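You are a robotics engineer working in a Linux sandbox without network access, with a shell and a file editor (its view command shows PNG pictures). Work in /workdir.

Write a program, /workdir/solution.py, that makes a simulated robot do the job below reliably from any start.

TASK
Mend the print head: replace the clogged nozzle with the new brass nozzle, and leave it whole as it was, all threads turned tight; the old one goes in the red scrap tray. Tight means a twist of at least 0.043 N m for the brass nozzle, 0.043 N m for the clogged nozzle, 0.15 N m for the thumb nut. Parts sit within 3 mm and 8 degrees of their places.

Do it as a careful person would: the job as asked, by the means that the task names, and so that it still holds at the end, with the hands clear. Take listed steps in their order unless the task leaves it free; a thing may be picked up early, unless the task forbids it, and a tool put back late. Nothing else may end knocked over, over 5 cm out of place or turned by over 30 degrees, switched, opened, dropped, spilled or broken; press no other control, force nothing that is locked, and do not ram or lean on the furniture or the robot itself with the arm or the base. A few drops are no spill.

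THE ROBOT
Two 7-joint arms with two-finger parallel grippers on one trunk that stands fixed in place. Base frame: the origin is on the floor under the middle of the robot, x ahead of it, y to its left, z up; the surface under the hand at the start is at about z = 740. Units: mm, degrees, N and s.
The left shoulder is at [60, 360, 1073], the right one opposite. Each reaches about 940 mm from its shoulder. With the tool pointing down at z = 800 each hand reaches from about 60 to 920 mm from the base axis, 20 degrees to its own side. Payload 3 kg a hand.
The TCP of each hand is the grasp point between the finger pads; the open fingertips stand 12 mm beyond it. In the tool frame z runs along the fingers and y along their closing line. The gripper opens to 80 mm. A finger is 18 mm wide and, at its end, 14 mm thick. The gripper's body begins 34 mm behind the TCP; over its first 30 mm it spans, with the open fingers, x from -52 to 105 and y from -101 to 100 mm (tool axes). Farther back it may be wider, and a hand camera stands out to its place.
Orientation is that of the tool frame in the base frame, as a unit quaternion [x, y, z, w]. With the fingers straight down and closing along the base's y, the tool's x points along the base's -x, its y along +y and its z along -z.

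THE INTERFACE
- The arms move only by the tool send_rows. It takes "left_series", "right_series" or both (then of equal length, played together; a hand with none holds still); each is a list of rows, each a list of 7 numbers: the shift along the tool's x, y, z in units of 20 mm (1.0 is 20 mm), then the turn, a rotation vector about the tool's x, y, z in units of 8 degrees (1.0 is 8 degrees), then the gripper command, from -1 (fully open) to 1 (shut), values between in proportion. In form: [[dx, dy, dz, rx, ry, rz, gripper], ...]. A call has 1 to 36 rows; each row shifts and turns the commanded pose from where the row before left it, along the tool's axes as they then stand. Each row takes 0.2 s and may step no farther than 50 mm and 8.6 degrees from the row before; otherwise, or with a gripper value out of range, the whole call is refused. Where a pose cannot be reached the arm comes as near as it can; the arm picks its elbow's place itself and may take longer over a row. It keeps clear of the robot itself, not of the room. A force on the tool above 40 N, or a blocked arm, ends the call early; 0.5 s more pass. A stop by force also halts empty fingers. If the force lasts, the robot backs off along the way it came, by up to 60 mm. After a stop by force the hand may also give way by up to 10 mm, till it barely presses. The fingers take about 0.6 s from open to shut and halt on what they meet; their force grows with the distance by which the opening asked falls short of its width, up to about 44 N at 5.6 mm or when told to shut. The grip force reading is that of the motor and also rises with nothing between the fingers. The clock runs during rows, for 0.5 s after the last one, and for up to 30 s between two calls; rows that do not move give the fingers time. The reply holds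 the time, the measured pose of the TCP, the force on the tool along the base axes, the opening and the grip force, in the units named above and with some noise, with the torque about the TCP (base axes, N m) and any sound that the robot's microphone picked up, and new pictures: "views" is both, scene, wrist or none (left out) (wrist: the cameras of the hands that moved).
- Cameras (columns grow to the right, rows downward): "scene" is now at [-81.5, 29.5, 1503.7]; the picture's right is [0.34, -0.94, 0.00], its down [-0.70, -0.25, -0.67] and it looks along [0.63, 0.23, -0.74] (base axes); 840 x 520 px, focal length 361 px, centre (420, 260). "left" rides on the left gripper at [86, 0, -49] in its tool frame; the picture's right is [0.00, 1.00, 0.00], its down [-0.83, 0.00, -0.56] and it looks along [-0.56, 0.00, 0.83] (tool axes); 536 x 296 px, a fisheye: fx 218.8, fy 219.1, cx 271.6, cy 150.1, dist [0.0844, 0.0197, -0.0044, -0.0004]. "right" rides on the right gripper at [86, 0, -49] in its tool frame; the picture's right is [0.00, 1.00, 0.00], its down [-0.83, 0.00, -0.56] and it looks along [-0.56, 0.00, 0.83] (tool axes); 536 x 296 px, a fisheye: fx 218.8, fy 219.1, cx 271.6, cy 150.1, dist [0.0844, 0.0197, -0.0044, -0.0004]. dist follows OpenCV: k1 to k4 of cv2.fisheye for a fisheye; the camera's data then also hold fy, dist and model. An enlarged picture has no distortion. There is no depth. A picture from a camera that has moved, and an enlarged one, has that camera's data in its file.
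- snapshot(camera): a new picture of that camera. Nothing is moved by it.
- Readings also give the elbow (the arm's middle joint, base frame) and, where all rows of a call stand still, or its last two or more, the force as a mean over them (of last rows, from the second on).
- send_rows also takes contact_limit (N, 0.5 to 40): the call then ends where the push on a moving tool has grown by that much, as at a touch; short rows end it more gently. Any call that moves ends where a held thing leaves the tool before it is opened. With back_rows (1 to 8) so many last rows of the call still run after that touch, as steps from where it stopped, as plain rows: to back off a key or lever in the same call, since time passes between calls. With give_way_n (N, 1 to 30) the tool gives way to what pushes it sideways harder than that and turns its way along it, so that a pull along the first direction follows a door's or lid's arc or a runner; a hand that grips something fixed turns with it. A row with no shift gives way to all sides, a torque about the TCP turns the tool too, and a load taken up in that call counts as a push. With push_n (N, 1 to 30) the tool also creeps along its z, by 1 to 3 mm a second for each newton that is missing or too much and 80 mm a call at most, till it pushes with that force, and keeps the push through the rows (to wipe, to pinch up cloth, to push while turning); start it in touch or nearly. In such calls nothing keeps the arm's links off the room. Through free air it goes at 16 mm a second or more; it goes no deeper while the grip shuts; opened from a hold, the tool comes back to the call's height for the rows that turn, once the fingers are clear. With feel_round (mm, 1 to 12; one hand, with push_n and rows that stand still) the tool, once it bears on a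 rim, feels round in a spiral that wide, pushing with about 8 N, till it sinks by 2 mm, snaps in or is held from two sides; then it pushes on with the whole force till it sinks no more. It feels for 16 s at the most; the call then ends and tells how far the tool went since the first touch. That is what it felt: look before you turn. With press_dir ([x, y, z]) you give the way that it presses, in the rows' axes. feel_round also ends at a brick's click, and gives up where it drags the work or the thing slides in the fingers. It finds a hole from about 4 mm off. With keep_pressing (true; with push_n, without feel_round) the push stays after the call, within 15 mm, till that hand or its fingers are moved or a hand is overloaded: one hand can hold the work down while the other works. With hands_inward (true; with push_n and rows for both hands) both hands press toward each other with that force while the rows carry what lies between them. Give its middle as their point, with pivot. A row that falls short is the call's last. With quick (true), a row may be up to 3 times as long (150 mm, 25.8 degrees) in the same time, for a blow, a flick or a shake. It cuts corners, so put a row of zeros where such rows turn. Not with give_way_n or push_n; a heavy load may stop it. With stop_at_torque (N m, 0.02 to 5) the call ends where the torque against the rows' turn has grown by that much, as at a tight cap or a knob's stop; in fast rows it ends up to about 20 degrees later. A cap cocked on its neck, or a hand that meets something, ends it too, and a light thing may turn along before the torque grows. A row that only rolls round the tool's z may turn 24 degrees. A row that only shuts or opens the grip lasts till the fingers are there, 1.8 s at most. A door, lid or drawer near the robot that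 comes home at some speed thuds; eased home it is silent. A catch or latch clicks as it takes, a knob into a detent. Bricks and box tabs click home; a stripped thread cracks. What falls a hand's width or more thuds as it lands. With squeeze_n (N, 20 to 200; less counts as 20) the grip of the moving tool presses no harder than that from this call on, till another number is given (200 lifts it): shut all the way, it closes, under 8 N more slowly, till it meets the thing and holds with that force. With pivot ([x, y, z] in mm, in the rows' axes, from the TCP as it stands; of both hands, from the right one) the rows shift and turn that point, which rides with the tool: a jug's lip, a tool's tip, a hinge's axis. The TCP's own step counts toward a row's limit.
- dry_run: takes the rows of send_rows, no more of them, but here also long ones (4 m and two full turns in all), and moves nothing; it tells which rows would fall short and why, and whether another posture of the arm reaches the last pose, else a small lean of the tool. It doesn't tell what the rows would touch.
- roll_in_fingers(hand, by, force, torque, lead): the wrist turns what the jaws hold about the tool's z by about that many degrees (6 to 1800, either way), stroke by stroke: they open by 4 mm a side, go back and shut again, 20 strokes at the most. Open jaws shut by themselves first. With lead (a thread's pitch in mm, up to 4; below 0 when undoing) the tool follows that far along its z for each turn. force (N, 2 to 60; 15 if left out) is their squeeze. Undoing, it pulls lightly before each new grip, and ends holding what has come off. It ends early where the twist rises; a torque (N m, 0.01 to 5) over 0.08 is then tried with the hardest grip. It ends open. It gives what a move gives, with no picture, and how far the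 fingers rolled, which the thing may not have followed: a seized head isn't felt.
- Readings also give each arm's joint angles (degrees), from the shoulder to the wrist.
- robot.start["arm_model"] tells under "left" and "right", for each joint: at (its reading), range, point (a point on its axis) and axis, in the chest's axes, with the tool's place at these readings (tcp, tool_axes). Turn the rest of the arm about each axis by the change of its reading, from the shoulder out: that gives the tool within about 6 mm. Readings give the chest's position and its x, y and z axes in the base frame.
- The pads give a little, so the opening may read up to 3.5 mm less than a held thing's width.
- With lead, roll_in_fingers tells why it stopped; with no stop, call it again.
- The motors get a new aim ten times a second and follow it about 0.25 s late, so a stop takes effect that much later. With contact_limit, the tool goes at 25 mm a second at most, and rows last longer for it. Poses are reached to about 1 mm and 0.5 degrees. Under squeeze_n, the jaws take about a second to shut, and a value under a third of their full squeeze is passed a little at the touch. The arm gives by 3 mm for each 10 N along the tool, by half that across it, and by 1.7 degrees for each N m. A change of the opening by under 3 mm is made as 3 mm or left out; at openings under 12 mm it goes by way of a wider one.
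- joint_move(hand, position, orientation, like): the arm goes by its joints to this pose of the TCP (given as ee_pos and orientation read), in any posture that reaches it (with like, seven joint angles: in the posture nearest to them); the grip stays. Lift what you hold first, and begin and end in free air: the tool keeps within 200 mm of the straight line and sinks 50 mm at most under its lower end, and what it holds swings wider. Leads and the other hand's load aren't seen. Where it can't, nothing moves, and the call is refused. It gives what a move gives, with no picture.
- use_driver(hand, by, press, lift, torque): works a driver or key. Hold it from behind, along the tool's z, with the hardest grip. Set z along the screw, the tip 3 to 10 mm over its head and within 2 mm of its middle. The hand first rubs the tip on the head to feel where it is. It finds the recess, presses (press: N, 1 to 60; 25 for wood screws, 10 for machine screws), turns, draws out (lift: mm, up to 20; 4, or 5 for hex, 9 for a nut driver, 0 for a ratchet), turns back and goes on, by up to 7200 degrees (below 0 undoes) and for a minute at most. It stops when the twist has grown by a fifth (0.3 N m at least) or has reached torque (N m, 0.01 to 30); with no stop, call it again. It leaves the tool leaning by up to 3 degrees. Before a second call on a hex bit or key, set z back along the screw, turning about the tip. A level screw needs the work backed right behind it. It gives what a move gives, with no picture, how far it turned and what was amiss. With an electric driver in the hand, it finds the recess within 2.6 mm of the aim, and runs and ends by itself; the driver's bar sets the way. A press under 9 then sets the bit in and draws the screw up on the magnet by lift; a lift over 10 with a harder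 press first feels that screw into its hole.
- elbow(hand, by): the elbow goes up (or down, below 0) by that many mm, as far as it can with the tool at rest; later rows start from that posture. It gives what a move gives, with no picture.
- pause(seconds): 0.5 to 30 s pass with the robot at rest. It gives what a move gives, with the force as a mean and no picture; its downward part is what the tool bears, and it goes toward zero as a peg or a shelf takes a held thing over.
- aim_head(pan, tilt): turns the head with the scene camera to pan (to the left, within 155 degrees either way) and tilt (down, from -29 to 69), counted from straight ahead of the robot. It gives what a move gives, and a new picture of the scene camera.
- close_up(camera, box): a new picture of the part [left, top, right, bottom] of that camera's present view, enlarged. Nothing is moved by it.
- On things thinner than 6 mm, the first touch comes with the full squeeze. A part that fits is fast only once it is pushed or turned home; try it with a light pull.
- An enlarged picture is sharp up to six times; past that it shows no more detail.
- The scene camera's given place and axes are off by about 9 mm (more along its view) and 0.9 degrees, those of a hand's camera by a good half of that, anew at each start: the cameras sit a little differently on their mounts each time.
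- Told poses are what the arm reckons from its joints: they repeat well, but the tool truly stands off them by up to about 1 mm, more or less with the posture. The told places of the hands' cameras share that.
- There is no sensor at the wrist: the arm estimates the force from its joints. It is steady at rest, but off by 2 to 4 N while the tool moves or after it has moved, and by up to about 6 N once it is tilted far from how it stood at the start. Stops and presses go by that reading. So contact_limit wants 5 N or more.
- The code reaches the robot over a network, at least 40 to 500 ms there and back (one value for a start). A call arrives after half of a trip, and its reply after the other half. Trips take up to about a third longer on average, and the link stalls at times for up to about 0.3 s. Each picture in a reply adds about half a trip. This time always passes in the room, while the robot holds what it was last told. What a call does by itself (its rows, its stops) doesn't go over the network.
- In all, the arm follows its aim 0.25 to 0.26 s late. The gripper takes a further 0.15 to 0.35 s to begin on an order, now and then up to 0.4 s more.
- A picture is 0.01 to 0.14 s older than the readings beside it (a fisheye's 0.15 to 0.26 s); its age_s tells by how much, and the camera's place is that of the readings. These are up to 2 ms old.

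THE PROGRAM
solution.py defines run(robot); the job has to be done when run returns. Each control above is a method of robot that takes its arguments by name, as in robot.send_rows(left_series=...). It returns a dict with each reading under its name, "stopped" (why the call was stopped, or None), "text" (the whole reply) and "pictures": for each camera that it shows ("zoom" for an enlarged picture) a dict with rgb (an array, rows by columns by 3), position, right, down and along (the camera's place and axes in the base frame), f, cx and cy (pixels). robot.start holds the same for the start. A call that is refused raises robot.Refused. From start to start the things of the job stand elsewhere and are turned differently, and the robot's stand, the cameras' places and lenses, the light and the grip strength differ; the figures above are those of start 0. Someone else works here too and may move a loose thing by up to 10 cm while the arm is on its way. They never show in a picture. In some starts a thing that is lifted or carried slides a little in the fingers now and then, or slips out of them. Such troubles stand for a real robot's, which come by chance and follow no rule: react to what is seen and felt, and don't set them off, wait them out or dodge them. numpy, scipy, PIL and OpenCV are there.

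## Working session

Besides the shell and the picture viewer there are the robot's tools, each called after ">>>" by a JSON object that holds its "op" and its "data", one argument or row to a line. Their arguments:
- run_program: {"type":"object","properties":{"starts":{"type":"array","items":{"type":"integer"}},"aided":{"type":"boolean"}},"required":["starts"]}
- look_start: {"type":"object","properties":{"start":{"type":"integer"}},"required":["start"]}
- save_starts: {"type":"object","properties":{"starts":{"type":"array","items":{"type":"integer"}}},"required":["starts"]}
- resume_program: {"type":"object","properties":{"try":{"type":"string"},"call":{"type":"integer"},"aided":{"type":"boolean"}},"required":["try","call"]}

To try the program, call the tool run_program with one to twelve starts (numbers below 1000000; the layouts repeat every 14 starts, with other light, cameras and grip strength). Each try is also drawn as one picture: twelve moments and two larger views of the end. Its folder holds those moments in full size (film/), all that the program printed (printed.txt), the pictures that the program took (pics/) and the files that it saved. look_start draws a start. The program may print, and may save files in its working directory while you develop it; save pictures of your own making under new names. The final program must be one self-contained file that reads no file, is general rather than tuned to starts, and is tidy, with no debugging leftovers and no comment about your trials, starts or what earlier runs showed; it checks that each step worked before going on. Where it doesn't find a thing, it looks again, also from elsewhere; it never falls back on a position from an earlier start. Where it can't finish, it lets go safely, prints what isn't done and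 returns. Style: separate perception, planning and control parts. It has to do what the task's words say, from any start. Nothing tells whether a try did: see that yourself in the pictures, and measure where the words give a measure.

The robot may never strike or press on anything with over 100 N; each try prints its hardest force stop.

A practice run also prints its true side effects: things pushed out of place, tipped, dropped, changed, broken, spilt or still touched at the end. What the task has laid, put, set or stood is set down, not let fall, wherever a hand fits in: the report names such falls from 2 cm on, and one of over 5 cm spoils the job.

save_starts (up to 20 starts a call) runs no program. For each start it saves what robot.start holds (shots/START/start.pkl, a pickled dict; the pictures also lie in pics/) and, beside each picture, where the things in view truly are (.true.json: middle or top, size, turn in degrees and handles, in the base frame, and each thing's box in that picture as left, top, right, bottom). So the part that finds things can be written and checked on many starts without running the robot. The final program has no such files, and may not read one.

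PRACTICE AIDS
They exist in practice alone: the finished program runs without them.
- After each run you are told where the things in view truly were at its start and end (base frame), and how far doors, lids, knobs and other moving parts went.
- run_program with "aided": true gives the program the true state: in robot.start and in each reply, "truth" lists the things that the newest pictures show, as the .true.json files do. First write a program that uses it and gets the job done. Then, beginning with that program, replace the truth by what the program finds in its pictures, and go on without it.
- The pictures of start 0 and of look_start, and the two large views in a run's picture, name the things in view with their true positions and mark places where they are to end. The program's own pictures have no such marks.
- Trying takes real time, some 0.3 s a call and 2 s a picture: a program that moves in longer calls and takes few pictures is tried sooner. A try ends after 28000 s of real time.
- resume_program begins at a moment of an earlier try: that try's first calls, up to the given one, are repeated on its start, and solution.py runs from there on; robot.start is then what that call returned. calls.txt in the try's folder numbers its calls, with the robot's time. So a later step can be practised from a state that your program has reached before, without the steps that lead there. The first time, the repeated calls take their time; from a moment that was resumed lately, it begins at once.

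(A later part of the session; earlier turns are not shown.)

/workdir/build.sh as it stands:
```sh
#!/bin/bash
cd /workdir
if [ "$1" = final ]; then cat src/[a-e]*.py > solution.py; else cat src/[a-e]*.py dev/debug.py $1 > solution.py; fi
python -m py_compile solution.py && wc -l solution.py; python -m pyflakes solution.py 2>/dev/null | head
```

```bash
cd /workdir && cat src/b_percep.py; cat dev/debug.py; cat dev/mkres.py; cat dev/off.json; cat dev/tr.sh
```

```text
# ======================================================================================================================
# PERCEPTION: shapes are fitted to the colour edges of pictures
# ======================================================================================================================

def camera_pose(picture):
    pose = np.eye(4)
    pose[:3] = np.array([picture[key] for key in ("right", "down", "along", "position")]).T
    return pose


def zoom_box(picture, point, zoom):
    """The part of a camera's plain picture to enlarge, round a point given in the camera's frame."""
    off_axis = np.arctan2(length(point[:2]), point[2])
    if "dist" in picture:
        radius = off_axis * np.polyval([*picture["dist"][::-1], 1], off_axis ** 2)
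    else:
        radius = np.tan(min(off_axis, 1.4))
    pixel = (picture["cx"], picture["cy"]) + picture["f"] * radius * point[:2] / max(length(point[:2]), 1e-6)
    size = np.array(picture["rgb"].shape[1::-1])
    half = size / zoom / 2
    pixel = np.clip(pixel, half, size - half)
    return np.r_[pixel - half, pixel + half].tolist()


class View:
    """An undistorted picture and where it was taken from. A hand's view also knows its tool and jaws."""

    def __init__(self, picture, tool=None, opening=None, mount=np.zeros(6)):
        self.rgb = picture["rgb"]
        self.tones = cv2.GaussianBlur(np.log(self.rgb.astype(np.float32) + 14), (0, 0), 0.8)
        self.size = np.array(self.rgb.shape[1::-1])
        self.focal, self.centre = picture["f"], np.array([picture["cx"], picture["cy"]])
        self.told = camera_pose(picture)
        if tool is not None:
            self.told[:3, 3] = moved(tool, CAMERA_ON_TOOL)
        self.tool, self.opening = tool, opening
        self.eye = self.eye_for(mount)

    def eye_for(self, mount):
        """The camera's pose, given its error of shift and turn along the tool's axes."""
        pivot = put_at(np.eye(4) if self.tool is None else self.tool, at(self.told))
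        return pivot @ nudge(mount) @ inv(pivot) @ self.told

    def pixels(self, points):
        """The pixels of points given in the camera's frame."""
        return self.centre + self.focal * points[..., :2] / np.maximum(points[..., 2:], 1)

    def project(self, points):
        return self.pixels(moved(inv(self.eye), points))

    def on_level(self, pixel, z):
        ray = self.eye[:3, :3] @ np.r_[(pixel - self.centre) / self.focal, 1]
        return at(self.eye) + ray * (z - self.eye[2, 3]) / min(ray[2], -1e-3)

    def shows(self, pixels, margin=0):
        return np.all((pixels >= margin) & (pixels <= self.size - 1 - margin), axis=-1)

    def mask(self, pieces):
        """The pixels covered by convex pieces given in the camera's frame."""
        mask = np.zeros(self.rgb.shape[:2], np.uint8)
        for piece in pieces:
            hull = cv2.convexHull(np.clip(self.pixels(piece), -2e4, 2e4).astype(np.float32))
            cv2.fillConvexPoly(mask, np.round(hull * 8).astype(np.int32), 1, shift=3)
        return mask

    def hidden(self, others=()):
        """The pixels covered by the camera's own hand and by other pieces, given in the base frame."""
        own = [] if self.tool is None else [moved(self.tool, piece) for piece in hand_pieces(self.opening)]
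        return self.mask([moved(inv(self.eye), piece) for piece in [*own, *others]])


def sample(image, pixels):
    pixels = np.asarray(pixels, np.float32)
    grid = pixels.reshape(len(pixels), -1, 2)
    values = cv2.remap(image, grid[..., 0], grid[..., 1], cv2.INTER_LINEAR, borderMode=cv2.BORDER_REPLICATE)
    return values.reshape(pixels.shape[:-1] + image.shape[2:])


def outline(view, shape, seen, hidden, spacing=4):
    """Points on the visible outline of a shape whose pose in the camera's frame is seen; their normals and cues;
    and which of them belong to flat marks."""
    found, in_front = [np.zeros((0, 9))], np.zeros_like(hidden)
    for patch in shape:
        if patch.facing * (inv(seen)[2, 3] - patch.pieces[0][0, 2]) < 0.2 * abs(patch.facing) * length(at(seen)):
            continue
        pieces = [moved(seen, piece) for piece in patch.pieces]
        inside = view.mask(pieces)
        if not patch.facing:
            inside = in_front = inside | in_front
        for local, piece in zip(patch.pieces, pieces):
            pixels = view.pixels(piece)
            hull = cv2.convexHull(pixels.astype(np.float32), returnPoints=False)[:, 0]
            sides = pixels[np.roll(hull, -1)] - pixels[hull]
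            spans = np.linalg.norm(sides, axis=1) + 1e-6
            ends = np.cumsum(spans)
            along = np.arange(0, ends[-1], max(spacing, ends[-1] / 400))
            side = np.searchsorted(ends, along)
            share = 1 - (ends[side] - along) / spans[side]
            points = local[hull[side]] + share[:, None] * (local[np.roll(hull, -1)[side]] - local[hull[side]])
            normals = sides[side, ::-1] * (1, -1) / spans[side, None]
            here = view.pixels(moved(seen, points))
            keep = view.shows(here, 5) & (sample(inside, here + 2 * normals) == 0)
            keep &= (sample(hidden, here + 3 * normals) == 0) & (sample(hidden, here - 3 * normals) == 0)
            found.append(np.c_[points, normals, np.tile((*patch.colour.cue, patch.facing), (len(points), 1))][keep])
    found = np.vstack(found)
    return found[:, :3], found[:, 3:5], found[:, 5:8], found[:, 8] != 0


def edge_offsets(view, pixels, normals, cues, reach):
    """How far along each normal the cue falls most steeply, and how steeply."""
    steps = np.arange(-reach - 2, reach + 2.1, 0.5)
    levels = np.einsum("nmc,nc->nm", sample(view.tones, pixels[:, None] + steps[:, None] * normals[:, None]), cues)
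    fall, steps = levels[:, :-4] - levels[:, 4:], steps[2:-2]
    favoured = np.sqrt(np.maximum(fall, 0)) * np.exp(-0.5 * (steps / reach) ** 2)
    favoured[:, 1:-1] *= (fall[:, 1:-1] >= fall[:, :-2]) & (fall[:, 1:-1] >= fall[:, 2:])
    best, rows = favoured[:, 1:-1].argmax(axis=1) + 1, np.arange(len(pixels))
    before, peak, after = (fall[rows, best + k] for k in (-1, 0, 1))
    fine = np.clip(0.25 * (after - before) / np.maximum(2 * peak - before - after, 1e-6), -0.25, 0.25)
    return steps[best] + fine, np.where(favoured[rows, best] > 0, peak, 0)


@dataclass
class Sight:
    """A shape in a view; seen(parameters) gives the shape's pose in the camera's frame."""
    view: View
    shape: list
    seen: object
    hidden: np.ndarray


@dataclass
class Match:
    """The outline of a sight, and the edges next to it."""
    sight: Sight
    points: np.ndarray
    normals: np.ndarray
    marks: np.ndarray
    goals: np.ndarray       # where each edge lies along its normal
    trusts: np.ndarray

    @classmethod
    def of(cls, sight, values, reach):
        points, normals, cues, marks = outline(sight.view, sight.shape, sight.seen(values), sight.hidden)
        if len(points) < 12:
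            return cls(sight, points[:0], normals[:0], marks[:0], np.zeros(0), np.zeros(0))
        pixels = sight.view.pixels(moved(sight.seen(values), points))
        offsets, steepness = edge_offsets(sight.view, pixels, normals, cues, reach)
        return cls(sight, points, normals, marks, np.sum(pixels * normals, axis=1) + offsets,
                   np.clip((steepness - 0.04) / 0.12, 0, 1))

    def misses(self, values):
        return np.sum(self.sight.view.pixels(moved(self.sight.seen(values), self.points)) * self.normals, axis=1) - self.goals

    def share(self, values):
        """How much of the outline lies on edges. The marks, which tell top from bottom, have a fixed part in that."""
        hits = (np.abs(self.misses(values)) < 1.6) & (self.trusts > 0.25)
        marks = hits[self.marks].mean() if self.marks.any() else 1
        return hits[~self.marks].sum() / max(np.sum(~self.marks), 12) * (0.65 + 0.35 * marks)


def fit(sights, spreads, start=None, reaches=(14, 9, 5, 3, 3)):
    """The parameters, each near zero within its spread, that lay the outlines on edges; and each sight's share that do."""
    spreads = np.asarray(spreads, float)
    free = np.flatnonzero(spreads)
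    values = np.zeros(len(spreads)) if start is None else np.array(start, float)
    for reach in reaches:
        matches = [Match.of(sight, values, reach) for sight in sights]
        base, *nearby = (np.concatenate([match.misses(trial) for match in matches])
                         for trial in (values, *values + 0.02 * np.eye(len(values))[free]))
        slopes, trusts = (np.array(nearby) - base).T / 0.02, np.concatenate([match.trusts for match in matches])
        step = np.zeros(len(free))
        for scale in np.geomspace(reach, max(0.7, reach / 6), 6):
            weights = trusts / (1 + ((base + slopes @ step) / scale) ** 2) ** 2 / 4
            normal = slopes.T @ (weights[:, None] * slopes) + np.diag(spreads[free] ** -2)
            step = -np.linalg.solve(normal, slopes.T @ (weights * base) + values[free] / spreads[free] ** 2)
        values[free] += step
    return values, np.array([match.share(values) for match in matches])


def slide(view, shape, seen, hidden, reach):
    """Slide the shape across the picture, by up to reach pixels, to where its outline meets the most edges."""
    points, normals, cues, _ = outline(view, shape, seen, hidden)
    if len(points) < 12:
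        return 0.0, seen
    points, normals, cues = (part[::1 + len(points) // 90] for part in (points, normals, cues))
    stride = max(1.5, reach / 12)
    steps = np.arange(-reach, reach + 0.1, stride)
    shifts = np.array(list(itertools.product(steps, steps)))
    pixels, across = view.pixels(moved(seen, points))[:, None] + shifts, 1.3 * stride * normals[:, None]
    fall = sample(view.tones, pixels - across) - sample(view.tones, pixels + across)
    scores = np.clip(np.einsum("nmc,nc->nm", fall, cues), -0.1, 0.35).mean(axis=0)
    depth = moved(seen, points)[:, 2].mean()
    return scores.max(), shift(*shifts[scores.argmax()] * depth / view.focal) @ seen


def rim(mask, width):
    """The pixels just outside a mask."""
    return cv2.dilate(mask, np.ones((2 * width + 1,) * 2)) > cv2.dilate(mask, np.ones((3, 3)))


def colour_match(view, shape, seen, hidden):
    """From 0 to 1: whether the shape's solid patches have their colours, and the first one's ends at its outline.

    A patch that mirrors has no colour of its own; it only has to differ from what is beside it."""
    masks = [view.mask([moved(seen, piece) for piece in patch.pieces]) for patch in shape if not patch.facing]
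    width = int(0.1 * np.sqrt(masks[0].sum())) + 2

    def share(test, region):
        tones = view.tones[region & (hidden == 0)]
        return test(tones).mean() if len(tones) > 8 else 0.5

    corners = view.pixels(moved(seen, np.vstack(shape[0].pieces)))
    in_sight = view.shows(corners).mean() * np.sum(masks[0] > hidden) / max(masks[0].sum(), 1)
    match = min(1, in_sight / 0.3) * min(1, 1.3 - 1.3 * share(shape[0].colour.covers, rim(masks[0], width)))
    in_front = np.zeros_like(hidden)
    for patch, mask in zip(shape, masks):
        test = patch.colour.covers
        if patch.colour.mirrors:
            test = partial(stand_out, view.tones[rim(mask, width) > (in_front | hidden)])
        match *= min(1, share(test, mask > in_front) / 0.5)
        in_front |= mask
    return match


def stand_out(ground, tones):
    """Which tones are unlike those of the ground."""
    if len(ground) < 8:
        return np.ones(len(tones))
    ground = ground[::1 + len(ground) // 60]
    return np.quantile(np.linalg.norm(tones[:, None] - ground, axis=2), 0.1, axis=1) > 0.2


SURE = 0.4      # the quality from which a fit is believed
MOUNT_SPREAD = (5, 5, 5, 0.35, 0.35, 0.35)
ON_TABLE = (15, 15, 0.3, 0.2, 0.2, 20)


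def refine(view, kind, pose, spreads=ON_TABLE, others=(), axes=np.eye(4), reach=3.0):
    """Fit a pose that is right to about reach mm. The spreads are along the given axes. Returns quality and pose."""
    pivot = put_at(axes, moved(pose, kind.middle))
    seen = inv(view.eye) @ pivot
    sight = Sight(view, kind.shape, lambda step: seen @ nudge(step) @ inv(pivot) @ pose, view.hidden(others))
    first = int(np.clip(reach * view.focal / max(seen[2, 3], 1), 4, 40))
    step, shares = fit([sight], spreads, reaches=np.geomspace(first, 3, 5).round().tolist() + [3])
    quality = shares[0] * colour_match(view, kind.shape, sight.seen(step), sight.hidden)
    return quality, view.eye @ sight.seen(step)


def best(hits):
    """The best of some (quality, result)s; of none, one of no quality."""
    return max(hits, key=lambda hit: hit[0], default=(0.0, None))


def blobs(view, kind, level, hidden):
    """Pixels that stand out in the kind's colour at the kind's size, the plainest first."""
    distance = length(view.on_level(view.size / 2, level) - at(view.eye))
    size = kind.radius * view.focal / min(distance, 1500)
    shrink = max(1.0, size / 6)
    coloured = (kind.shape[0].colour.covers(view.tones) & (hidden == 0)).astype(np.float32)
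    coloured = cv2.resize(coloured, None, fx=1 / shrink, fy=1 / shrink, interpolation=cv2.INTER_AREA)
    near, wide = (cv2.GaussianBlur(coloured, (0, 0), share * size / shrink, borderType=cv2.BORDER_CONSTANT)
                  for share in (0.6, 1.6))
    contrast = near - wide
    peaks = np.argwhere((contrast >= cv2.dilate(contrast, np.ones((7, 7)))) & (contrast > 0.1))
    return (peaks[np.argsort(-contrast[tuple(peaks.T)]), ::-1] + 0.5) * shrink - 0.5


def search(view, kind, table, allowed=lambda point: True, others=(), tries=5):
    """Where a thing rests in the view: a list of (quality, pose), the best first."""
    hidden, found = view.hidden(others), []
    level = table + moved(kind.rests[0][0], kind.middle)[2]
    pixels = [pixel for pixel in blobs(view, kind, level, hidden)[:60] if allowed(view.on_level(pixel, level))]
    for pixel in pixels[:tries]:
        for rest, yaws in kind.rests:
            height = table + moved(rest, kind.middle)[2]
            spot = view.on_level(pixel, height)
            reach = 0.5 * kind.radius * view.focal / length(spot - at(view.eye))
            guesses = []
            for yaw in yaws:
                pose = turn(z=azimuth(spot - at(view.eye)) + yaw) @ rest
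                pose = shift(*(spot - moved(pose, kind.middle))) @ pose
                score, seen = slide(view, kind.shape, inv(view.eye) @ pose, hidden, reach)
                there = view.on_level(view.pixels(moved(seen, kind.middle)), height)
                guesses.append((score, shift(*(there - spot)) @ pose))
            guesses = [guess for _, guess in sorted(guesses, key=lambda guess: -guess[0])]
            reversed_ones = [guess for guess in guesses[2:] if not is_near(guess, guesses[0], np.inf, 130)]
            for guess in guesses[:2] + reversed_ones[:1]:
                quality, pose = refine(view, kind, guess, others=others, reach=0.25 * kind.radius)
                if 0.05 < quality < 0.6:
                    quality, pose = refine(view, kind, pose, others=others, reach=0.2 * kind.radius)
< truncated lines 293-298 >
...the tool's frame, and whether it is seen to sit at the angle it was taken at.

    One camera can hardly tell a shift along its ray, so the pose is kept unless the thing has plainly slid or swung."""
    jaws = view.tool @ np.diag([1, min(1, view.opening / (2 * kind.radius)) if kind is SOCK else 1, 1, 1])
    middle = moved(held, kind.middle)

    def fitted(slid, swung=0, give=0):
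        guess = shift(*middle) @ nudge((0, 0, slid, 0, swung, 0)) @ shift(*-middle) @ held
        spreads = (0.1 * give, 0.5, 3, 0.5, 3 * give, {NUT: 8, DUCT: 3}.get(kind, 0.7))
        quality, pose = best([refine(view, kind, jaws @ guess @ turn(z=spin), spreads, axes=view.tool, reach=4) for spin in kind.spins])
        pose = inv(jaws) @ pose
        return quality, put_at(turn(*turn_of(pose)), at(pose))

    quality, pose = fitted(0)
    if quality < 0.6:
        quality, pose = best([(quality + 0.1, pose), fitted(5), fitted(-5)])
    if quality < 0.55 or kind is DUCT:
        loose = best([fitted(slid, swung, 1) for slid in (0, 5, -5) for swung in (0, 12, -12, 25, -25, 180)])
        if loose[0] > max(SURE, quality + 0.15) and angle_between(loose[1][:3, 2], held[:3, 2]) > 4:
            return loose[1], False
    if quality < SURE:
        return held, False
    slid = (moved(pose, kind.middle) - middle)[2]
    return shift(z=-slid * (abs(slid) < 1.5)) @ pose, True


def on_seat(view, kind, seat):
    """How far above its seat a part is, and the quality. A nozzle's steel shank is out of sight there."""
    showing = replace(kind, shape=[patch for patch in kind.shape if patch.colour is not STEEL])
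    spreads = (0.4, 0.4, 3, 0.4, 0.4, 15 * (kind is NUT) + 0.5)
    quality, pose = best(refine(view, showing, seat @ shift(z=height) @ turn(z=yaw), spreads)
                         for height in np.arange(0, kind.entry + 1, 3) for yaw in kind.spins)
    return (inv(seat) @ pose)[2, 3], quality


def calibrate_on_pads(view):
    """The error of a hand camera's mount, from where it sees the finger pads; and how well they fit."""
    sight = pad_sight(view)
    middle = moved(inv(view.told), at(view.tool))
    results = []
    for depth in (-10, -5, 0, 5, 10):
        seen = shift(*middle * depth / length(middle)) @ inv(view.told) @ view.tool
        seen = slide(view, sight.shape, seen, sight.hidden, 0.15 * view.focal)[1]
        start = np.r_[at(inv(seen)) - CAMERA_ON_TOOL, 0, 0, 0]
        mount, shares = fit([sight], MOUNT_SPREAD, start)
        results.append((shares[0], mount))
    return best(results)[::-1]


def pad_sight(view):
    return Sight(view, [Patch(DARK, pad_pieces(view.opening))], lambda values: inv(view.eye_for(values[:6])) @ view.tool,
                 np.zeros(view.rgb.shape[:2], np.uint8))


def calibrate_on_head(pad_view, views, mount, head):
    """The mount's error, the print head's pose and the nut's yaw on it, from views all round; and the worst fit."""
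    def sights(values):
        result = [pad_sight(pad_view)]
        nut = [moved(head @ nudge(values[6:12]) @ NUT.seat, drum(13.5, 0, 17.5))]
        for view in views:
            def seen(values, view=view):
                return inv(view.eye_for(values[:6])) @ head @ nudge(values[6:12])

            view.eye = view.eye_for(values[:6])
            result += [Sight(view, DUCT.shape, lambda v, seen=seen: seen(v) @ DUCT.seat, view.hidden(nut)),
                       Sight(view, NUT.shape, lambda v, seen=seen: seen(v) @ NUT.seat @ turn(z=v[12]), view.hidden())]
        return result

    spreads = (*MOUNT_SPREAD, 10, 10, 10, 0, 0, 5, 30)
    values = np.r_[mount, np.zeros(7)]
    values = fit(sights(values), spreads, values, reaches=(30, 20, 12, 8))[0]
    values, shares = max((fit(sights(values), spreads, np.r_[values[:12], yaw], reaches=(6, 4, 3, 3)) for yaw in (-15, 0, 15)),
                         key=lambda result: result[1].sum())
    return values[:6], head @ nudge(values[6:12]), values[12], np.median(shares[1::2])


class TableMap:
    """The table from above, drawn from one view: how far its top goes, and where it is bare."""
    CELL, HALF = 4, 130     # mm, and cells to each side

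    def __init__(self, view, frame):
        self.frame = frame
        ring = np.round(view.project(moved(frame, disc(110, 0, corners=120))))
        warmth, woody = view.tones @ np.float32(WOOD.cue), WOOD.covers(view.tones) & (view.hidden() == 0)
        usual = np.median(sample(warmth, ring)[sample(woody.astype(np.uint8), ring) > 0])
        wood = cv2.morphologyEx((woody & (warmth > usual - 0.22)).astype(np.uint8), cv2.MORPH_CLOSE, np.ones((5, 5)))
        labels = cv2.connectedComponents(cv2.morphologyEx(wood, cv2.MORPH_OPEN, np.ones((7, 7))))[1]
        near = sample(labels.astype(np.float32), ring).astype(int)
        stretch = np.argwhere(labels == np.bincount(near[near > 0], minlength=1).argmax())[:, ::-1]
        top = cv2.fillConvexPoly(np.zeros_like(wood), cv2.convexHull(stretch.astype(np.int32)), 1)
        x, y = np.meshgrid(*[self.CELL * np.arange(-self.HALF, self.HALF + 1)] * 2)
        pixels = view.project(moved(frame, np.dstack([x, y, 0 * x])))
        seen = (sample(top, pixels) > 0) & view.shows(pixels)
        self.top = seen | (y < 0) | ~view.shows(pixels) & (y < y[seen].max(initial=0))
        self.bare = self.CELL * cv2.distanceTransform(sample(wood & top, pixels) * view.shows(pixels), cv2.DIST_L2, 3)

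    def read(self, layer, points):
        cells = np.clip(np.round(moved(inv(self.frame), points) / self.CELL + self.HALF), 0, 2 * self.HALF).astype(int)
        return layer[cells[..., 1], cells[..., 0]]


# ---------------- development wrapper (not part of the final program) ----------------
import pickle, time, traceback, functools
np.set_printoptions(precision=1, suppress=True, linewidth=200)
_LOG = open('trace.txt', 'w'); _S = dict(n=0, t=0.0, depth=0, truth={}); _REC = []
def _log(*a):
    print(f"{_S['n']:4d} {_S['t']:6.1f} " + ' ' * _S['depth'] + ' '.join(str(x) for x in a), file=_LOG, flush=True)
def _fmt(v):
    if isinstance(v, Kind): return v.name.split()[0] if 'noz' in v.name else v.name.split()[-1]
    if isinstance(v, Hand): return v.side
    if isinstance(v, View): return f'pic{getattr(v, "n", 0)}'
    if isinstance(v, Option): return f'<c{v.cost:.1f} {_tool(v.pose)} w{v.opening:.0f} q{None if v.joints is None else v.joints.round().astype(int).tolist()}>'.replace(', ', ',')
    if isinstance(v, np.ndarray) and v.shape == (4, 4): return f'{at(v)}z{(v[:3, 2] * 100).round().astype(int)}y{azimuth(v[:3, 0]):.0f}'
    if isinstance(v, np.ndarray): return str(v) if v.size < 10 else '[..]'
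    if isinstance(v, (float, np.floating)): return f'{v:.2f}'
    if isinstance(v, (list, tuple)): return '(' + ' '.join(_fmt(x) for x in v[:4]) + ')' if not (len(v) and isinstance(v[0], np.ndarray) and v[0].ndim == 2 and v[0].shape[1] == 3) else '..'
    if callable(v): return getattr(v, '__name__', '.')
    return str(v)
def _tool(T):
    side = azimuth(T[:3, 1]) + 90
    return f"{at(T)} s{(side + 180) % 360 - 180:.0f} l{np.degrees(np.arctan2(T[:3, 2] @ heading(side), -T[2, 2])):.0f}"
class _Robot:
    def __init__(s, r): s.r = r; s.start = r.start; s.Refused = r.Refused
    def __getattr__(s, name):
        def call(**k):
            try: r = getattr(s.r, name)(**k)
            except s.r.Refused as e:
                _log('REFUSED', name, e); raise
            _S['n'] += 1; _S['t'] = r.get('time', _S['t'])
            for t in r.get('truth', ()):
                if 'centre' in t: _S['truth'][t['name']] = (t, _S['n'])
            side = k.get('hand') or ('left' if 'left_series' in k else 'right' if 'right_series' in k else None)
            if side:
                rows = k.get(side + '_series', ()); T = shift(*r[side + '_ee_pos']); T[:3, :3] = Rotation.from_quat(r[side + '_orientation']).as_matrix()
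                known = ('left', 'right', 'chest', 'head', 'time', 'stops so far', 'text', 'pictures', 'truth')
                extra = {a: b for a, b in r.items() if not a.startswith(known) and b is not None}
                _log('.', name[:4], side[0], len(rows), {a: (b if not isinstance(b, list) else '..') for a, b in k.items() if 'series' not in a and a != 'hand'} or '', _tool(T), 'w', r[side + '_gripper_width'], 'F', np.array(r[side + '_contact_force']),
                     np.round(r[side + '_joint angles']).astype(int) if len(rows) > 12 or not rows else '', (str(extra.get('stopped', '')).split('):')[-1][:60] + ' ' + str({a: b for a, b in extra.items() if not a.startswith('stopped')})[:120]) if extra else '')
            return r
        return call
def _wrap(owner, name, pre=False, rec=False):
    f = owner[name] if isinstance(owner, dict) else getattr(owner, name)
    @functools.wraps(f)
    def g(*a, **k):
        args = ' '.join(_fmt(x) for x in a if not isinstance(x, (Job, Room)) and not (isinstance(x, list) and x and isinstance(x[0], Option)))
        if pre: _log('>', name, args)
        _S['depth'] += 1; t0 = time.process_time()
        try: r = f(*a, **k)
        except Exception as e:
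            _S['depth'] -= 1; _log('!', name, repr(e)[:200]); raise
        _S['depth'] -= 1
        if not pre or r is not None: _log('=', name, '' if pre else args, '->', _fmt(r), f'{time.process_time() - t0:.1f}s' if time.process_time() - t0 > 1 and not pre else '')
        if rec and isinstance(a[0], View):
            _REC.append(dict(f=name, n=a[0].n, tool=a[0].tool, opening=a[0].opening, mount=a[0].m, kind=getattr(a[1], 'name', None) if len(a) > 1 else None,
                             arg=[x for x in a[2:] if isinstance(x, (np.ndarray, float))], res=r if name != 'search' else r[:3]))
            t = _S['truth'].get(_REC[-1]['kind'])
            if t and t[1] == _S['n']:
                _REC[-1]['truth'] = t[0]
                pose = a[0].tool @ r[0] if name == 'in_hand' else r[0][1] if name == 'search' and r else None
                _log('   truth', t[0]['centre'], 'yaw', t[0]['yaw'], 'tilt', t[0]['tilt'], '' if pose is None else f'mine {moved(pose, (a[1].corners.min(0) + a[1].corners.max(0)) / 2)} tilt {angle_between(pose[:3, 2], UP):.1f}', f"intool {moved(inv(a[0].tool), t[0]['centre'])}" if name == 'in_hand' else '')
        return r
    owner.__setitem__(name, g) if isinstance(owner, dict) else setattr(owner, name, g)
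_vinit = View.__init__
def _vi(s, picture, tool=None, opening=None, mount=np.zeros(6)):
    _vinit(s, picture, tool, opening, mount); s.n = _S['n'] + 1; s.m = mount
View.__init__ = _vi
for _n in [n for n in vars(Job) if not n.startswith('_') and n not in ('steps', 'run', 'insist', 'use', 'go', 'find_leaflet', 'set_head', 'approach', 'look_at_seat') and callable(getattr(Job, n))]: _wrap(Job, _n, pre=True)
for _n in ('swing_over',): _wrap(Hand, _n, pre=True)
for _n in ('choose', 'lower'): _wrap(Hand, _n)
for _n in ('search', 'in_hand', 'on_seat', 'calibrate_on_pads'): _wrap(globals(), _n, rec=True)
for _n in ('calibrate_on_head', 'effort'): _wrap(globals(), _n)
def _dump(tag, **k):
    room = _S['job'].room
    pickle.dump(dict(k, table=room.table, places={a.name: b for a, b in room.places.items()}, map=room.map and vars(room.map),
                     hands={h.side: dict(pose=h.pose, joints=h.joints, opening=h.opening, load=getattr(h.load, 'name', None), held=h.held, mount=h.mount) for h in _S['job'].hands}), open(f"dump_{_S['n']}_{tag}.pkl", 'wb'))
_ji = Job.__init__
def _jinit(s, robot): _ji(s, robot); _S['job'] = s; pickle.dump({a: b for a, b in robot.start.items() if a != 'pictures'}, open('start.pkl', 'wb'))
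Job.__init__ = _jinit
_route = route
def route(room, chain, *a):
    r = _route(room, chain, *a)
    if r is None: _log('ROUTE NONE'); _dump('route', args=a, side='left' if chain.shoulder[1] > 0 else 'right')
    return r
_si = Setback.__init__
def _sinit(s, *a): _si(s, *a); _dump('setback')
Setback.__init__ = _sinit
_loc = Job.locate
_la = Hand.look_at
def _look_at(s, *a):
    _S['view'] = _la(s, *a); return _S['view']
Hand.look_at = _look_at
def _locate(s, hand, kind):
    prior = s.room.places.get(kind); r = _loc(s, hand, kind); v = _S['view']
    if kind in s.room.places: _REC.append(dict(f='locate', n=v.n, tool=v.tool, opening=v.opening, mount=v.m, kind=kind.name, arg=[prior], res=s.room.places[kind], truth=_S['truth'].get(kind.name, [None])[0]))
    pass; _log('   located', _fmt(s.room.places.get(kind)), 'truth', *([_S['truth'][kind.name][0][k] for k in ('centre', 'yaw', 'tilt')] if kind.name in _S['truth'] else ())); return r
Job.locate = _locate
_print = print
def print(*a, **k):
    if 'file' in k: return _print(*a, **k)
    _log('PRINT', *a); _print(f"[{_S['n']}]", str(a[0])[:110])
_run = run
def run(robot):
    try:
        _run(_Robot(robot))
    except Exception:
        _log(traceback.format_exc()); _print(traceback.format_exc()[-500:])
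    finally:
        pickle.dump(_REC, open('rec.pkl', 'wb')); _print('calls', _S['n'], 'time', _S['t'], 'cpu', round(time.process_time()))
"""mkres.py run dumpfile 'code' -> dev/res.py: resume harness"""
import sys,pickle,base64,zlib,numpy as np
run,dump,code=sys.argv[1:4]; s=int(run.split('start')[1])
d=pickle.load(open(f'/workdir/runs/{run}/{dump}','rb')); st=pickle.load(open(f'/workdir/runs/{run}/start.pkl','rb'))
import json
st['pictures']={}
for side in ('left','right'):
    p=json.load(open(f'/workdir/runs/{run}/pics/000_{side}.json')); p={k:np.array(v) if isinstance(v,list) else v for k,v in p.items()}; p['rgb']=np.zeros((296,536,3),'uint8'); st['pictures'][side]=p
blob=base64.b64encode(zlib.compress(pickle.dumps((d,st)))).decode()
open('/workdir/dev/res.py','w').write(f'''
def _run(robot):
    import base64, zlib
    d, st = pickle.loads(zlib.decompress(base64.b64decode("{blob}")))
    now, robot.start = robot.start, st
    job = Job(robot); room = job.room; K = {{k.name: k for k in (NEW_NOZZLE, OLD_NOZZLE, NUT, SOCK, DUCT, TRAY, HOLDER, LEAFLET, HEAD)}}
    room.table = d['table']; room.places = {{K[a]: b for a, b in d['places'].items()}}; room.map = TableMap.__new__(TableMap); vars(room.map).update(d['map'])
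    for h in job.hands:
        x = d['hands'][h.side]; h.read(now); h.mount = x['mount']; h.load = K.get(x['load']); h.held = x['held']; h.order = 0 if h.load else h.opening
    job.hands.sort(key=lambda h: list(d['hands']).index(h.side)); job.busy = min(job.hands, key=lambda h: length(at(h.pose) - at(room.places[HEAD])))
    {code}
''')
{"025_start9":224,"027_start9":224,"028_start9":224,"029_start9":224,"030_start9":224}
#!/bin/bash
# tr.sh run from to [a]: compact trace
f=/workdir/runs/$1/trace.txt
if [ "$4" = a ]; then g='^$'; else g=' \. send\|= choose\|> locate\|   truth'; fi
awk -v a=$2 -v b=$3 '$1>=a && $1<=b' $f | grep -v "$g" | sed -E "s/^ *([0-9]+) +[0-9.]+/\1/; s/\{'contact_limit': 6.0\}/CL/; s/the force on the tool changed by as much as was asked.*/TOUCH/; s/\[ +/[/g; s/([0-9.]) +([-0-9])/\1 \2/g; s/ +$//; s/ +\]/]/g; s/is_about \.\. 2//" | cut -c1-${W:-170}
```

```bash
cd /workdir && python dev/mkres.py 024_start9 dump_224_setback.pkl 'job.find(NEW_NOZZLE); job.put_on(NEW_NOZZLE)' && ./build.sh dev/res.py && echo '{"025_start9":224,"027_start9":224,"028_start9":224,"029_start9":224,"030_start9":224,"031_start9":224,"032_start9":224}' > dev/off.json; cat dev/show.py; cat dev/lib.py; cat dev/pl.py
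```

```text
1827 solution.py
exec(open('/workdir/dev/lib.py').read())
# show.py run:n ... [R=mm]
def crop(im,v,p,r):
    c=v.project(p).astype(int); im=cv2.copyMakeBorder(im,r+400,r+400,r+400,r+400,0); return im[c[1]+400:c[1]+400+2*r,c[0]+400:c[0]+400+2*r].copy()
ims=[]; R=30
for a in sys.argv[1:]:
    if a.startswith('R='): R=float(a[2:]); continue
    run,ns=a.split(':')
    for n in ns.split(','):
        r=[r for r in recs(run) if r['n']==int(n)][0]; v=view_of(r); k=KINDS[r['kind']]
        if r['f']=='search': q,pose=r['res'][0]
        elif r['f']=='locate': q,pose=refine(v,k,r['res'])[0],r['res']
        elif r['f']=='in_hand': q,pose=float(r['res'][1]),jaws(v,k)@r['res'][0]
        else: q,pose=r['res'][1],r['arg'][0]@shift(z=r['res'][0])
        p=moved(pose,k.middle); rr=int(R*v.focal/length(p-at(v.eye))); im=cv2.resize(crop(overlay(v,k,pose),v,p,rr),(310,310),interpolation=cv2.INTER_CUBIC)
        cv2.putText(im,f"{run[9:]}/{n} {r['f'][:4]} {q:.2f}",(3,22),0,0.7,(255,255,0),2); ims.append(im)
mont(ims,'/workdir/pics/m.png',5,310)
import pickle,sys,glob,json,os
sys.path.insert(0,'/workdir/dev')
from mont import mont
for _f in sorted(glob.glob('/workdir/src/[a-c]*.py')): exec(compile(open(_f).read(),_f,'exec'))
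np.set_printoptions(precision=2,suppress=True,linewidth=180)
def mkpose(p,q):
    T=np.eye(4); T[:3,:3]=Rotation.from_quat(q).as_matrix(); T[:3,3]=p; return T
def draw(sights,values,img=None,k=1):
    out={}
    for s in sights:
        im=out.setdefault(id(s.view),cv2.resize(((s.view.rgb[...,::-1]/255.)**0.7*255).astype('uint8'),None,fx=k,fy=k,interpolation=cv2.INTER_CUBIC))
        p,n,c,_=outline(s.view,s.shape,s.seen(values),s.hidden)
        if len(p)==0: continue
        px=s.view.pixels(moved(s.seen(values),p)); o,st=edge_offsets(s.view,px,n,c,3)
        for q,oo,ss in zip(px,o,st):
            cv2.circle(im,tuple(np.round(((q+.5)*k-.5)*8).astype(int)),6,(0,255,0) if abs(oo)<1.6 and ss>0.07 else (255,0,255),-1,cv2.LINE_AA,3)
    return list(out.values())
STARTS=[0,1,2,3,4,5,7,8,9,10,11,12]
def data(s): return pickle.load(open(f'/workdir/runs/013_start{s}/data.pkl','rb'))
def outline_x(view,shapes,seen,hidden):
    """outline of shapes[0], with the same points on each of the other shapes"""
    src=open('/workdir/src/b_percep.py').read()
    global _ox
    if '_ox' not in globals():
        s=src[src.index('def outline('):src.index('def edge_offsets')]
        s=s.replace('def outline(view, shape,','def _ox(view, shape, K,').replace('np.zeros((0, 8))','np.zeros((0,3*K+5))').replace('moved(seen, piece)','moved(seen,piece[:,:3])').replace('moved(seen, points)','moved(seen,points[:,:3])').replace('[3, 5]','[3*K,3*K+2]')
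        exec(s,globals())
    merged=[Patch(ps[0].colour,[np.hstack(pc) for pc in zip(*[p.pieces for p in ps])],ps[0].facing) for ps in zip(*shapes)]
    p,n,c=_ox(view,merged,len(shapes),seen,hidden)
    return p.reshape(len(p),len(shapes),3).transpose(1,0,2),n,c
def bundle(P,keys,groups,reach=4,sig=1.0):
    """groups: list of dict(m=values, sp=spreads, sights=fn(P,m)->list of Sight). One Gauss-Newton step on shape and poses."""
    K=len(keys); A=np.eye(K)/sig**2; b=np.zeros(K); keep=[]; tot=[]
    Ps=[P]+[{**P,k:P[k]+0.02} for k in keys]
    for g in groups:
        m=g['m']; sp=np.array(g['sp'],float); fr=np.flatnonzero(sp)
        SS=g['sights'](P,m); shp=[g['shapes'](p) for p in Ps]; Js=[];Jm=[];r=[];w=[]
        for i,s in enumerate(SS):
            p,n,c=outline_x(s.view,[x[i] for x in shp],s.seen(m),s.hidden)
            if p.shape[1]<5: continue
            f=lambda pts,mm: np.sum(s.view.pixels(moved(s.seen(mm),pts))*n,1)
            o,st=edge_offsets(s.view,s.view.pixels(moved(s.seen(m),p[0])),n,c,reach); b0=f(p[0],m)
            Js.append(np.array([f(x,m)-b0 for x in p[1:]]).T/0.02); Jm.append(np.array([f(p[0],m+0.02*np.eye(len(m))[k])-b0 for k in fr]).T/0.02)
            r.append(-o); w.append(np.clip((st-.04)/.12,0,1)/(1+(o/(reach/3))**2)**2/4)
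        Js,Jm,r,w=map(np.concatenate,(Js,Jm,r,w)); tot.append(np.abs(r))
        Amm=Jm.T@(w[:,None]*Jm)+np.diag(sp[fr]**-2); Asm=Js.T@(w[:,None]*Jm); bm=Jm.T@(w*r)+m[fr]/sp[fr]**2
        A+=Js.T@(w[:,None]*Js)-Asm@np.linalg.solve(Amm,Asm.T); b+=Js.T@(w*r)-Asm@np.linalg.solve(Amm,bm); keep.append((Amm,Asm,bm,fr))
    ds=-np.linalg.solve(A,b)
    for g,(Amm,Asm,bm,fr) in zip(groups,keep): g['m'][fr]-=np.linalg.solve(Amm,bm+Asm.T@ds)
    return {**P,**{k:P[k]+d for k,d in zip(keys,ds)}},np.median(np.concatenate(tot))
def fmt(P): return ' '.join(f'{k}={v:.2f}' for k,v in P.items())
def wire(view,pieces,T=np.eye(4),im=None,k=1,col=(0,255,0)):
    if im is None: im=cv2.resize(((view.rgb[...,::-1]/255.)**0.6*255).astype('uint8'),None,fx=k,fy=k,interpolation=cv2.INTER_CUBIC)
    for pc in pieces:
        px=np.round(((view.project(moved(T,pc))+.5)*k-.5)*8).astype(np.int32)
        if len(pc)==8:
            for i in range(8):
                for b in (1,2,4):
                    if not i&b: cv2.line(im,tuple(px[i]),tuple(px[i|b]),col,1,cv2.LINE_AA,3)
        else: cv2.polylines(im,[cv2.convexHull(px)],True,col,1,cv2.LINE_AA,3)
    return im
def raw_tool(c):
    Rc=np.array([c['right'],c['down'],c['along']]).T; a=np.array([-0.562,0,0.827]); a/=length(a)
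    Rm=np.array([[0,1,0],np.cross(a,[0,1,0]),a]).T
    T=np.eye(4); T[:3,:3]=Rc@Rm.T; T[:3,3]=c['position']-T[:3,:3]@[85.9,0,-48.2]; return T
def truth0(s):
    out={}
    for f in glob.glob(f'/workdir/shots/{s}/pics/*.true.json'):
        for t in json.load(open(f))['things']:
            if 'centre' in t or t['name'] not in out: out[t['name']]=t
    return out
KINDS={k.name:k for k in (NEW_NOZZLE,OLD_NOZZLE,NUT,SOCK,DUCT,TRAY,HOLDER,LEAFLET,HEAD)}
OFF=json.load(open('/workdir/dev/off.json'))
def pic(run,n):
    cl=[int(l.split()[0]) for l in open(f'/workdir/runs/{run}/calls.txt') if l.split()[-1]=='close_up']
    cl=[c for c in cl if c>=OFF.get(run,0)]; fs=sorted(glob.glob(f"/workdir/runs/{run}/pics/*_zoom.png"),key=lambda f:int(os.path.basename(f).split('_')[0]))
    f=fs[cl.index(n-1+OFF.get(run,0))]; p=json.load(open(f[:-4]+'.json')); p={k:np.array(v) if isinstance(v,list) else v for k,v in p.items()}
    p['rgb']=cv2.imread(f)[...,::-1].copy(); return p
def recs(run,f=None,kind=None):
    out=[r for r in pickle.load(open(f'/workdir/runs/{run}/rec.pkl','rb')) if (f is None or r['f']==f) and (kind is None or kind in (r['kind'] or ''))]
    for r in out: r['run']=run
    return out
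def view_of(r): return View(pic(r['run'],r['n']),r['tool'],r['opening'],r['mount'])
def overlay(v,kind,pose,text='',others=()):
    im=draw([Sight(v,kind.shape,lambda _: inv(v.eye)@pose,v.hidden(others))],None)[0]
    cv2.putText(im,text,(3,22),0,0.7,(255,255,0),2); return im
def jaws(v,kind): return v.tool@np.diag([1,min(1,v.opening/(2*kind.radius)) if kind is SOCK else 1,1,1])
Room.pieces=lambda self,without=(): [moved(pose, box(*spans)) for pose, spans in self.solids(without)]
exec(open('/workdir/dev/lib.py').read())
import time
P,M=pickle.load(open('/workdir/dev/M2.pkl','rb'))
TIP={0:38,1:78,2:-160,3:95,4:40,5:97,7:-84,8:-131,9:47,10:135,11:105,12:88}
def mkroom(s):
    d=data(s); room=Room(740); H=shift(d['H'][0],d['H'][1],740)@turn(z=d['face']+90); room.places[HEAD]=H
    v=View(d['over'],raw_tool(d['over']),80,M[s][:6]); room.map=TableMap(v,H)
    for k in (LEAFLET,TRAY,HOLDER):
        room.places[k]=search(v,k,740,room.is_about,room.pieces() if k is not LEAFLET else ())[0][1]
    N=d['truth']['brass nozzle']['centre']; room.places[NEW_NOZZLE]=shift(N[0],N[1],740)@turn(z=TIP[s])@lying(6.5,18.5)
    st=pickle.load(open(f'/workdir/shots/{s}/start.pkl','rb'))
    return room,{x:Chain(st,x) for x in ('left','right')}
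def desc(o):
    if o is None: return 'NONE'
    z=o.pose[:3,2]; x=o.pose[:3,0]; y=o.pose[:3,1]; side=azimuth(y)+90
    return f"c{o.cost:.1f} {at(o.pose).round(0).astype(int).tolist()} side {(side+180)%360-180:.0f} lean {np.degrees(np.arctan2(z@heading(side),-z[2])):.0f} w{o.opening:.0f} q{o.joints.round(0).astype(int).tolist()}".replace(', ',',')
def why(room,balls,without=()):
    out=[]
    i=np.argmin(balls[:,2]-balls[:,3]); out.append(('table',round(float(balls[i,2]-balls[i,3]-740),1),i))
    for kind,pose in room.places.items():
        if kind in without: continue
        for k,(frame,*spans) in enumerate(kind.solids):
            spans=np.array(spans,float); o=np.abs(moved(inv(pose@frame),balls[:,:3])-spans.mean(1))-np.ptp(spans,axis=1)/2
            g=np.linalg.norm(np.maximum(o,0),axis=1)-balls[:,3]; i=g.argmin()
            if g[i]<0: out.append((kind.name,k,round(float(g[i]),1),i))
    return out
def undump(run,n,tag='setback'):
    d=pickle.load(open(f'/workdir/runs/{run}/dump_{n}_{tag}.pkl','rb')); room=Room(d['table']); room.places={KINDS[a]:b for a,b in d['places'].items()}
    if d['map']: room.map=TableMap.__new__(TableMap); vars(room.map).update(d['map'])
    st=pickle.load(open(f'/workdir/runs/{run}/start.pkl','rb'))
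    return room,{x:Chain(st,x) for x in ('left','right')},d
```

>>> {"op": "resume_program", "data": {
  "try": "024_start9",
  "call": 224,
  "aided": true
}}

```text
start 9: the program ran to its end; ended at 963 s after 133 calls; force stops 0; side effects: none; picture: runs/031_start9/film.png
truly, at the start (base frame, mm): fan duct middle [730.0, 53.0, 846.0], turned -90.0 degrees; brass nozzle middle [780.0, 12.0, 746.0], turned -47.0 degrees; thumb nut middle [730.0, 98.0, 852.0], turned -90.0 degrees; red scrap tray top [695.0, 276.0, 744.0], turned -83.0 degrees; red scrap tray middle [695.0, 276.0, 751.0], turned -83.0 degrees
truly, at the end (base frame, mm): fan duct middle [648.0, 172.0, 748.0], turned -60.0 degrees; brass nozzle middle [730.0, 50.0, 839.0], turned 103.0 degrees; silicone sock middle [630.0, 29.0, 752.0], turned -60.0 degrees; thumb nut middle [631.0, 110.0, 748.0], turned 44.0 degrees; clogged nozzle middle [694.0, 284.0, 751.0], turned 120.0 degrees; red scrap tray top [695.0, 276.0, 744.0], turned -83.0 degrees; red scrap tray middle [695.0, 276.0, 751.0], turned -83.0 degrees; leaflet middle [1041.0, 64.0, 873.0], turned -93.0 degrees
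calls 133 time 963.1 cpu 54
```

```bash
cd /workdir && W=190 dev/tr.sh 031_start9 0 100
```

```text
0 > find brass
5  = on_seat pic6 brass [729.8 49.7 820.1]z[0 0 100]y90 -> (21.70 0.01)
5  > scan left brass [729.8 49.7 795.1] 1.50
7   = search pic8 brass 740.08 <lambda> .. 2 -> ((0.00 [949.5 380.9 746.6]z[-7 -100 0]y-99) (0.00 [961.8 379.8 746.6]z[-57 -82 0]y53) (0.00 [962.2 339.7 746.6]z[-63 78 0]y129) (0.00 [905. 36
8   = search pic9 brass 740.08 <lambda> .. 2 -> ((1.00 [767.6 0.6 746.6]z[73 69 0]y-7) (1.00 [767.7 0.5 746.6]z[72 69 0]y24) (0.02 [808.8 22.5 746.6]z[-98 -20 0]y-156))
8  = scan  -> True
8 > put_on brass
8  > pick left brass mounting_grips
8   > descend left brass .
8  = pick  -> False
8  > pick_anyhow brass (left right)
8   > pick left brass any_grips
8    > descend left brass .
8   = pick  -> False
8   > pick right brass any_grips
8    > descend right brass .
8   = pick  -> False
8   > pick left brass tight_grips
8    > descend left brass .
8   = pick  -> False
8   > pick right brass tight_grips
8    > descend right brass .
8   = pick  -> False
8   > sweep left brass
8    > descend left brass <lambda>
14      = search pic15 brass 740.08  -> ((0.83 [766. -0.8 746.6]z[72 69 0]y61) (0.60 [764.7 0.8 746.6]z[77 64 0]y114) (0.30 [801.4 33.1 746.6]z[-72 -69 0]y172) (0.00 [842.5 60.3 746.6]z[-95 
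14        located [766. -0.8 746.6]z[72 69 0]y61 truth [780.0, 12.0, 746.0] -47.0 90
16     = lower left [806.9 81.4 754.]z[3 -1 -100]y-18 2 -> -0.99
16    = descend  -> <c-11.2 [806.9 81.4 754.] s-18 l2 w80 q[19,62,3,52,-3,64,-177]>
19     = search pic20 brass 740.08  -> ((0.57 [758.1 -21.4 746.6]z[84 54 0]y-145) (0.34 [756.4 -18.1 746.6]z[91 42 0]y23) (0.26 [801.9 0.7 746.6]z[-93 -36 0]y9) (0.00 [819.1 3.2 746.6]z[3 10
19       located [759.2 -23. 746.9]z[81 59 0]y129 truth [774.0, -12.0, 746.0] -55.0 90
19   = sweep  -> True
19   > pick left brass any_grips
19    > descend left brass .
19   = pick  -> False
19   > pick right brass any_grips
19    > descend right brass .
19   = pick  -> False
19   > pick left brass tight_grips
19    > descend left brass .
19   = pick  -> False
19   > pick right brass tight_grips
19    > descend right brass .
19     > park left
20      . elbo l 0 {'by': 300} [807.3 51.6 867.5] s-18 l5 w 80.0 F [-0.1 -0.3 1.5] [14 64 17 50 -18 63 -170]
23     > calibrate right
26      = calibrate_on_pads pic27 -> ([-3.9 -0.4 0.9 0.2 0. -0.1] 0.90)
34      = search pic35 brass 740.08  -> ((0.77 [758.9 -23.2 746.6]z[81 58 0]y35) (0.60 [757.7 -21.5 746.6]z[85 53 0]y44) (0.09 [806.5 -3.7 746.6]z[-98 -21 0]y-168))
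34        located [758.9 -23.2 746.6]z[81 58 0]y35 truth [774.0, -12.0, 746.0] -55.0 90
39     = lower right [778.8 -38.2 753.7]z[0 0 -100]y0 2 -> 0.72
39    = descend  -> <c-0.0 [778.8 -38.2 753.7] s0 l0 w80 q[23,61,3,54,-3,66,-155]>
41   = pick  -> True
41  = pick_anyhow  -> right
41  > put_aside right left
41   > set_down right plan
42    . elbo r 0 {'by': 300} [778.6 -37.7 866.3] s-0 l-0 w 11.6 F [1.1 0.9 -0.4] [21 61 6   54 -5 66 -154]
49    = in_hand pic50 brass [-20.1 14.4 7.7]z[81 -59 0]y-2 -> ([-20.1 14.4 7.7]z[81 -59 0]y-2 False)
51    = lower right [629.8 -50.5 752.6]z[0 0 -100]y180 4 -> 2.59
53   = set_down  -> True
54   = search pic55 brass 740.08  -> ((0.79 [648.3 -50.3 746.6]z[-100 0    0]y179) (0.13 [599.3 -49.9 746.6]z[100 -1 0]y117) (0.13 [599.3 -49.9 746.6]z[100 -1 0]y65))
54     located [648.3 -50.3 746.6]z[-100 0    0]y179 truth [630.0, -49.0, 746.0] -90.0 90
54  > pick left brass mounting_grips
54   > descend left brass .
54    > park right
55     . elbo r 0 {'by': 300} [630.3 -51. 785.1] s-180 l-0 w 24.5 F [-0.9 0.5 0.2] [42 42 -14 103 16 36 18]
69       located [648.7 -49.3 746.6]z[-100 0    0]y-180 truth [630.0, -49.0, 746.0] -90.0 90
73    = lower left [623.5 -49.4 755.1]z[17 0 -98]y-180 2 -> 0.74
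73   = descend  -> <c0.1 [623.5 -49.4 755.1] s-180 l-10 w27 q[32,46,5,97,-19,31,51]>
75  = pick  -> True
75  > seat left brass
76   = in_hand pic77 brass [-23.3 -0.1 13.4]z[98 1 -18]y1 -> ([-23.3 -0.1 13.4]z[98 1 -18]y1 True)
80   = in_hand pic81 brass [-23.3 -0.1 13.4]z[98 1 -18]y1 -> ([-22.1 -0.4 17.1]z[94 1 -35]y0 False)
87   = in_hand pic88 brass [-22.1 -0.4 17.1]z[94 1 -35]y0 -> ([-22.1 -0.5 17.1]z[94 0 -35]y0 True)
97   = lower left [722.2 46.5 851.8]z[88 32 -35]y21 3 2 -> 13.82
```

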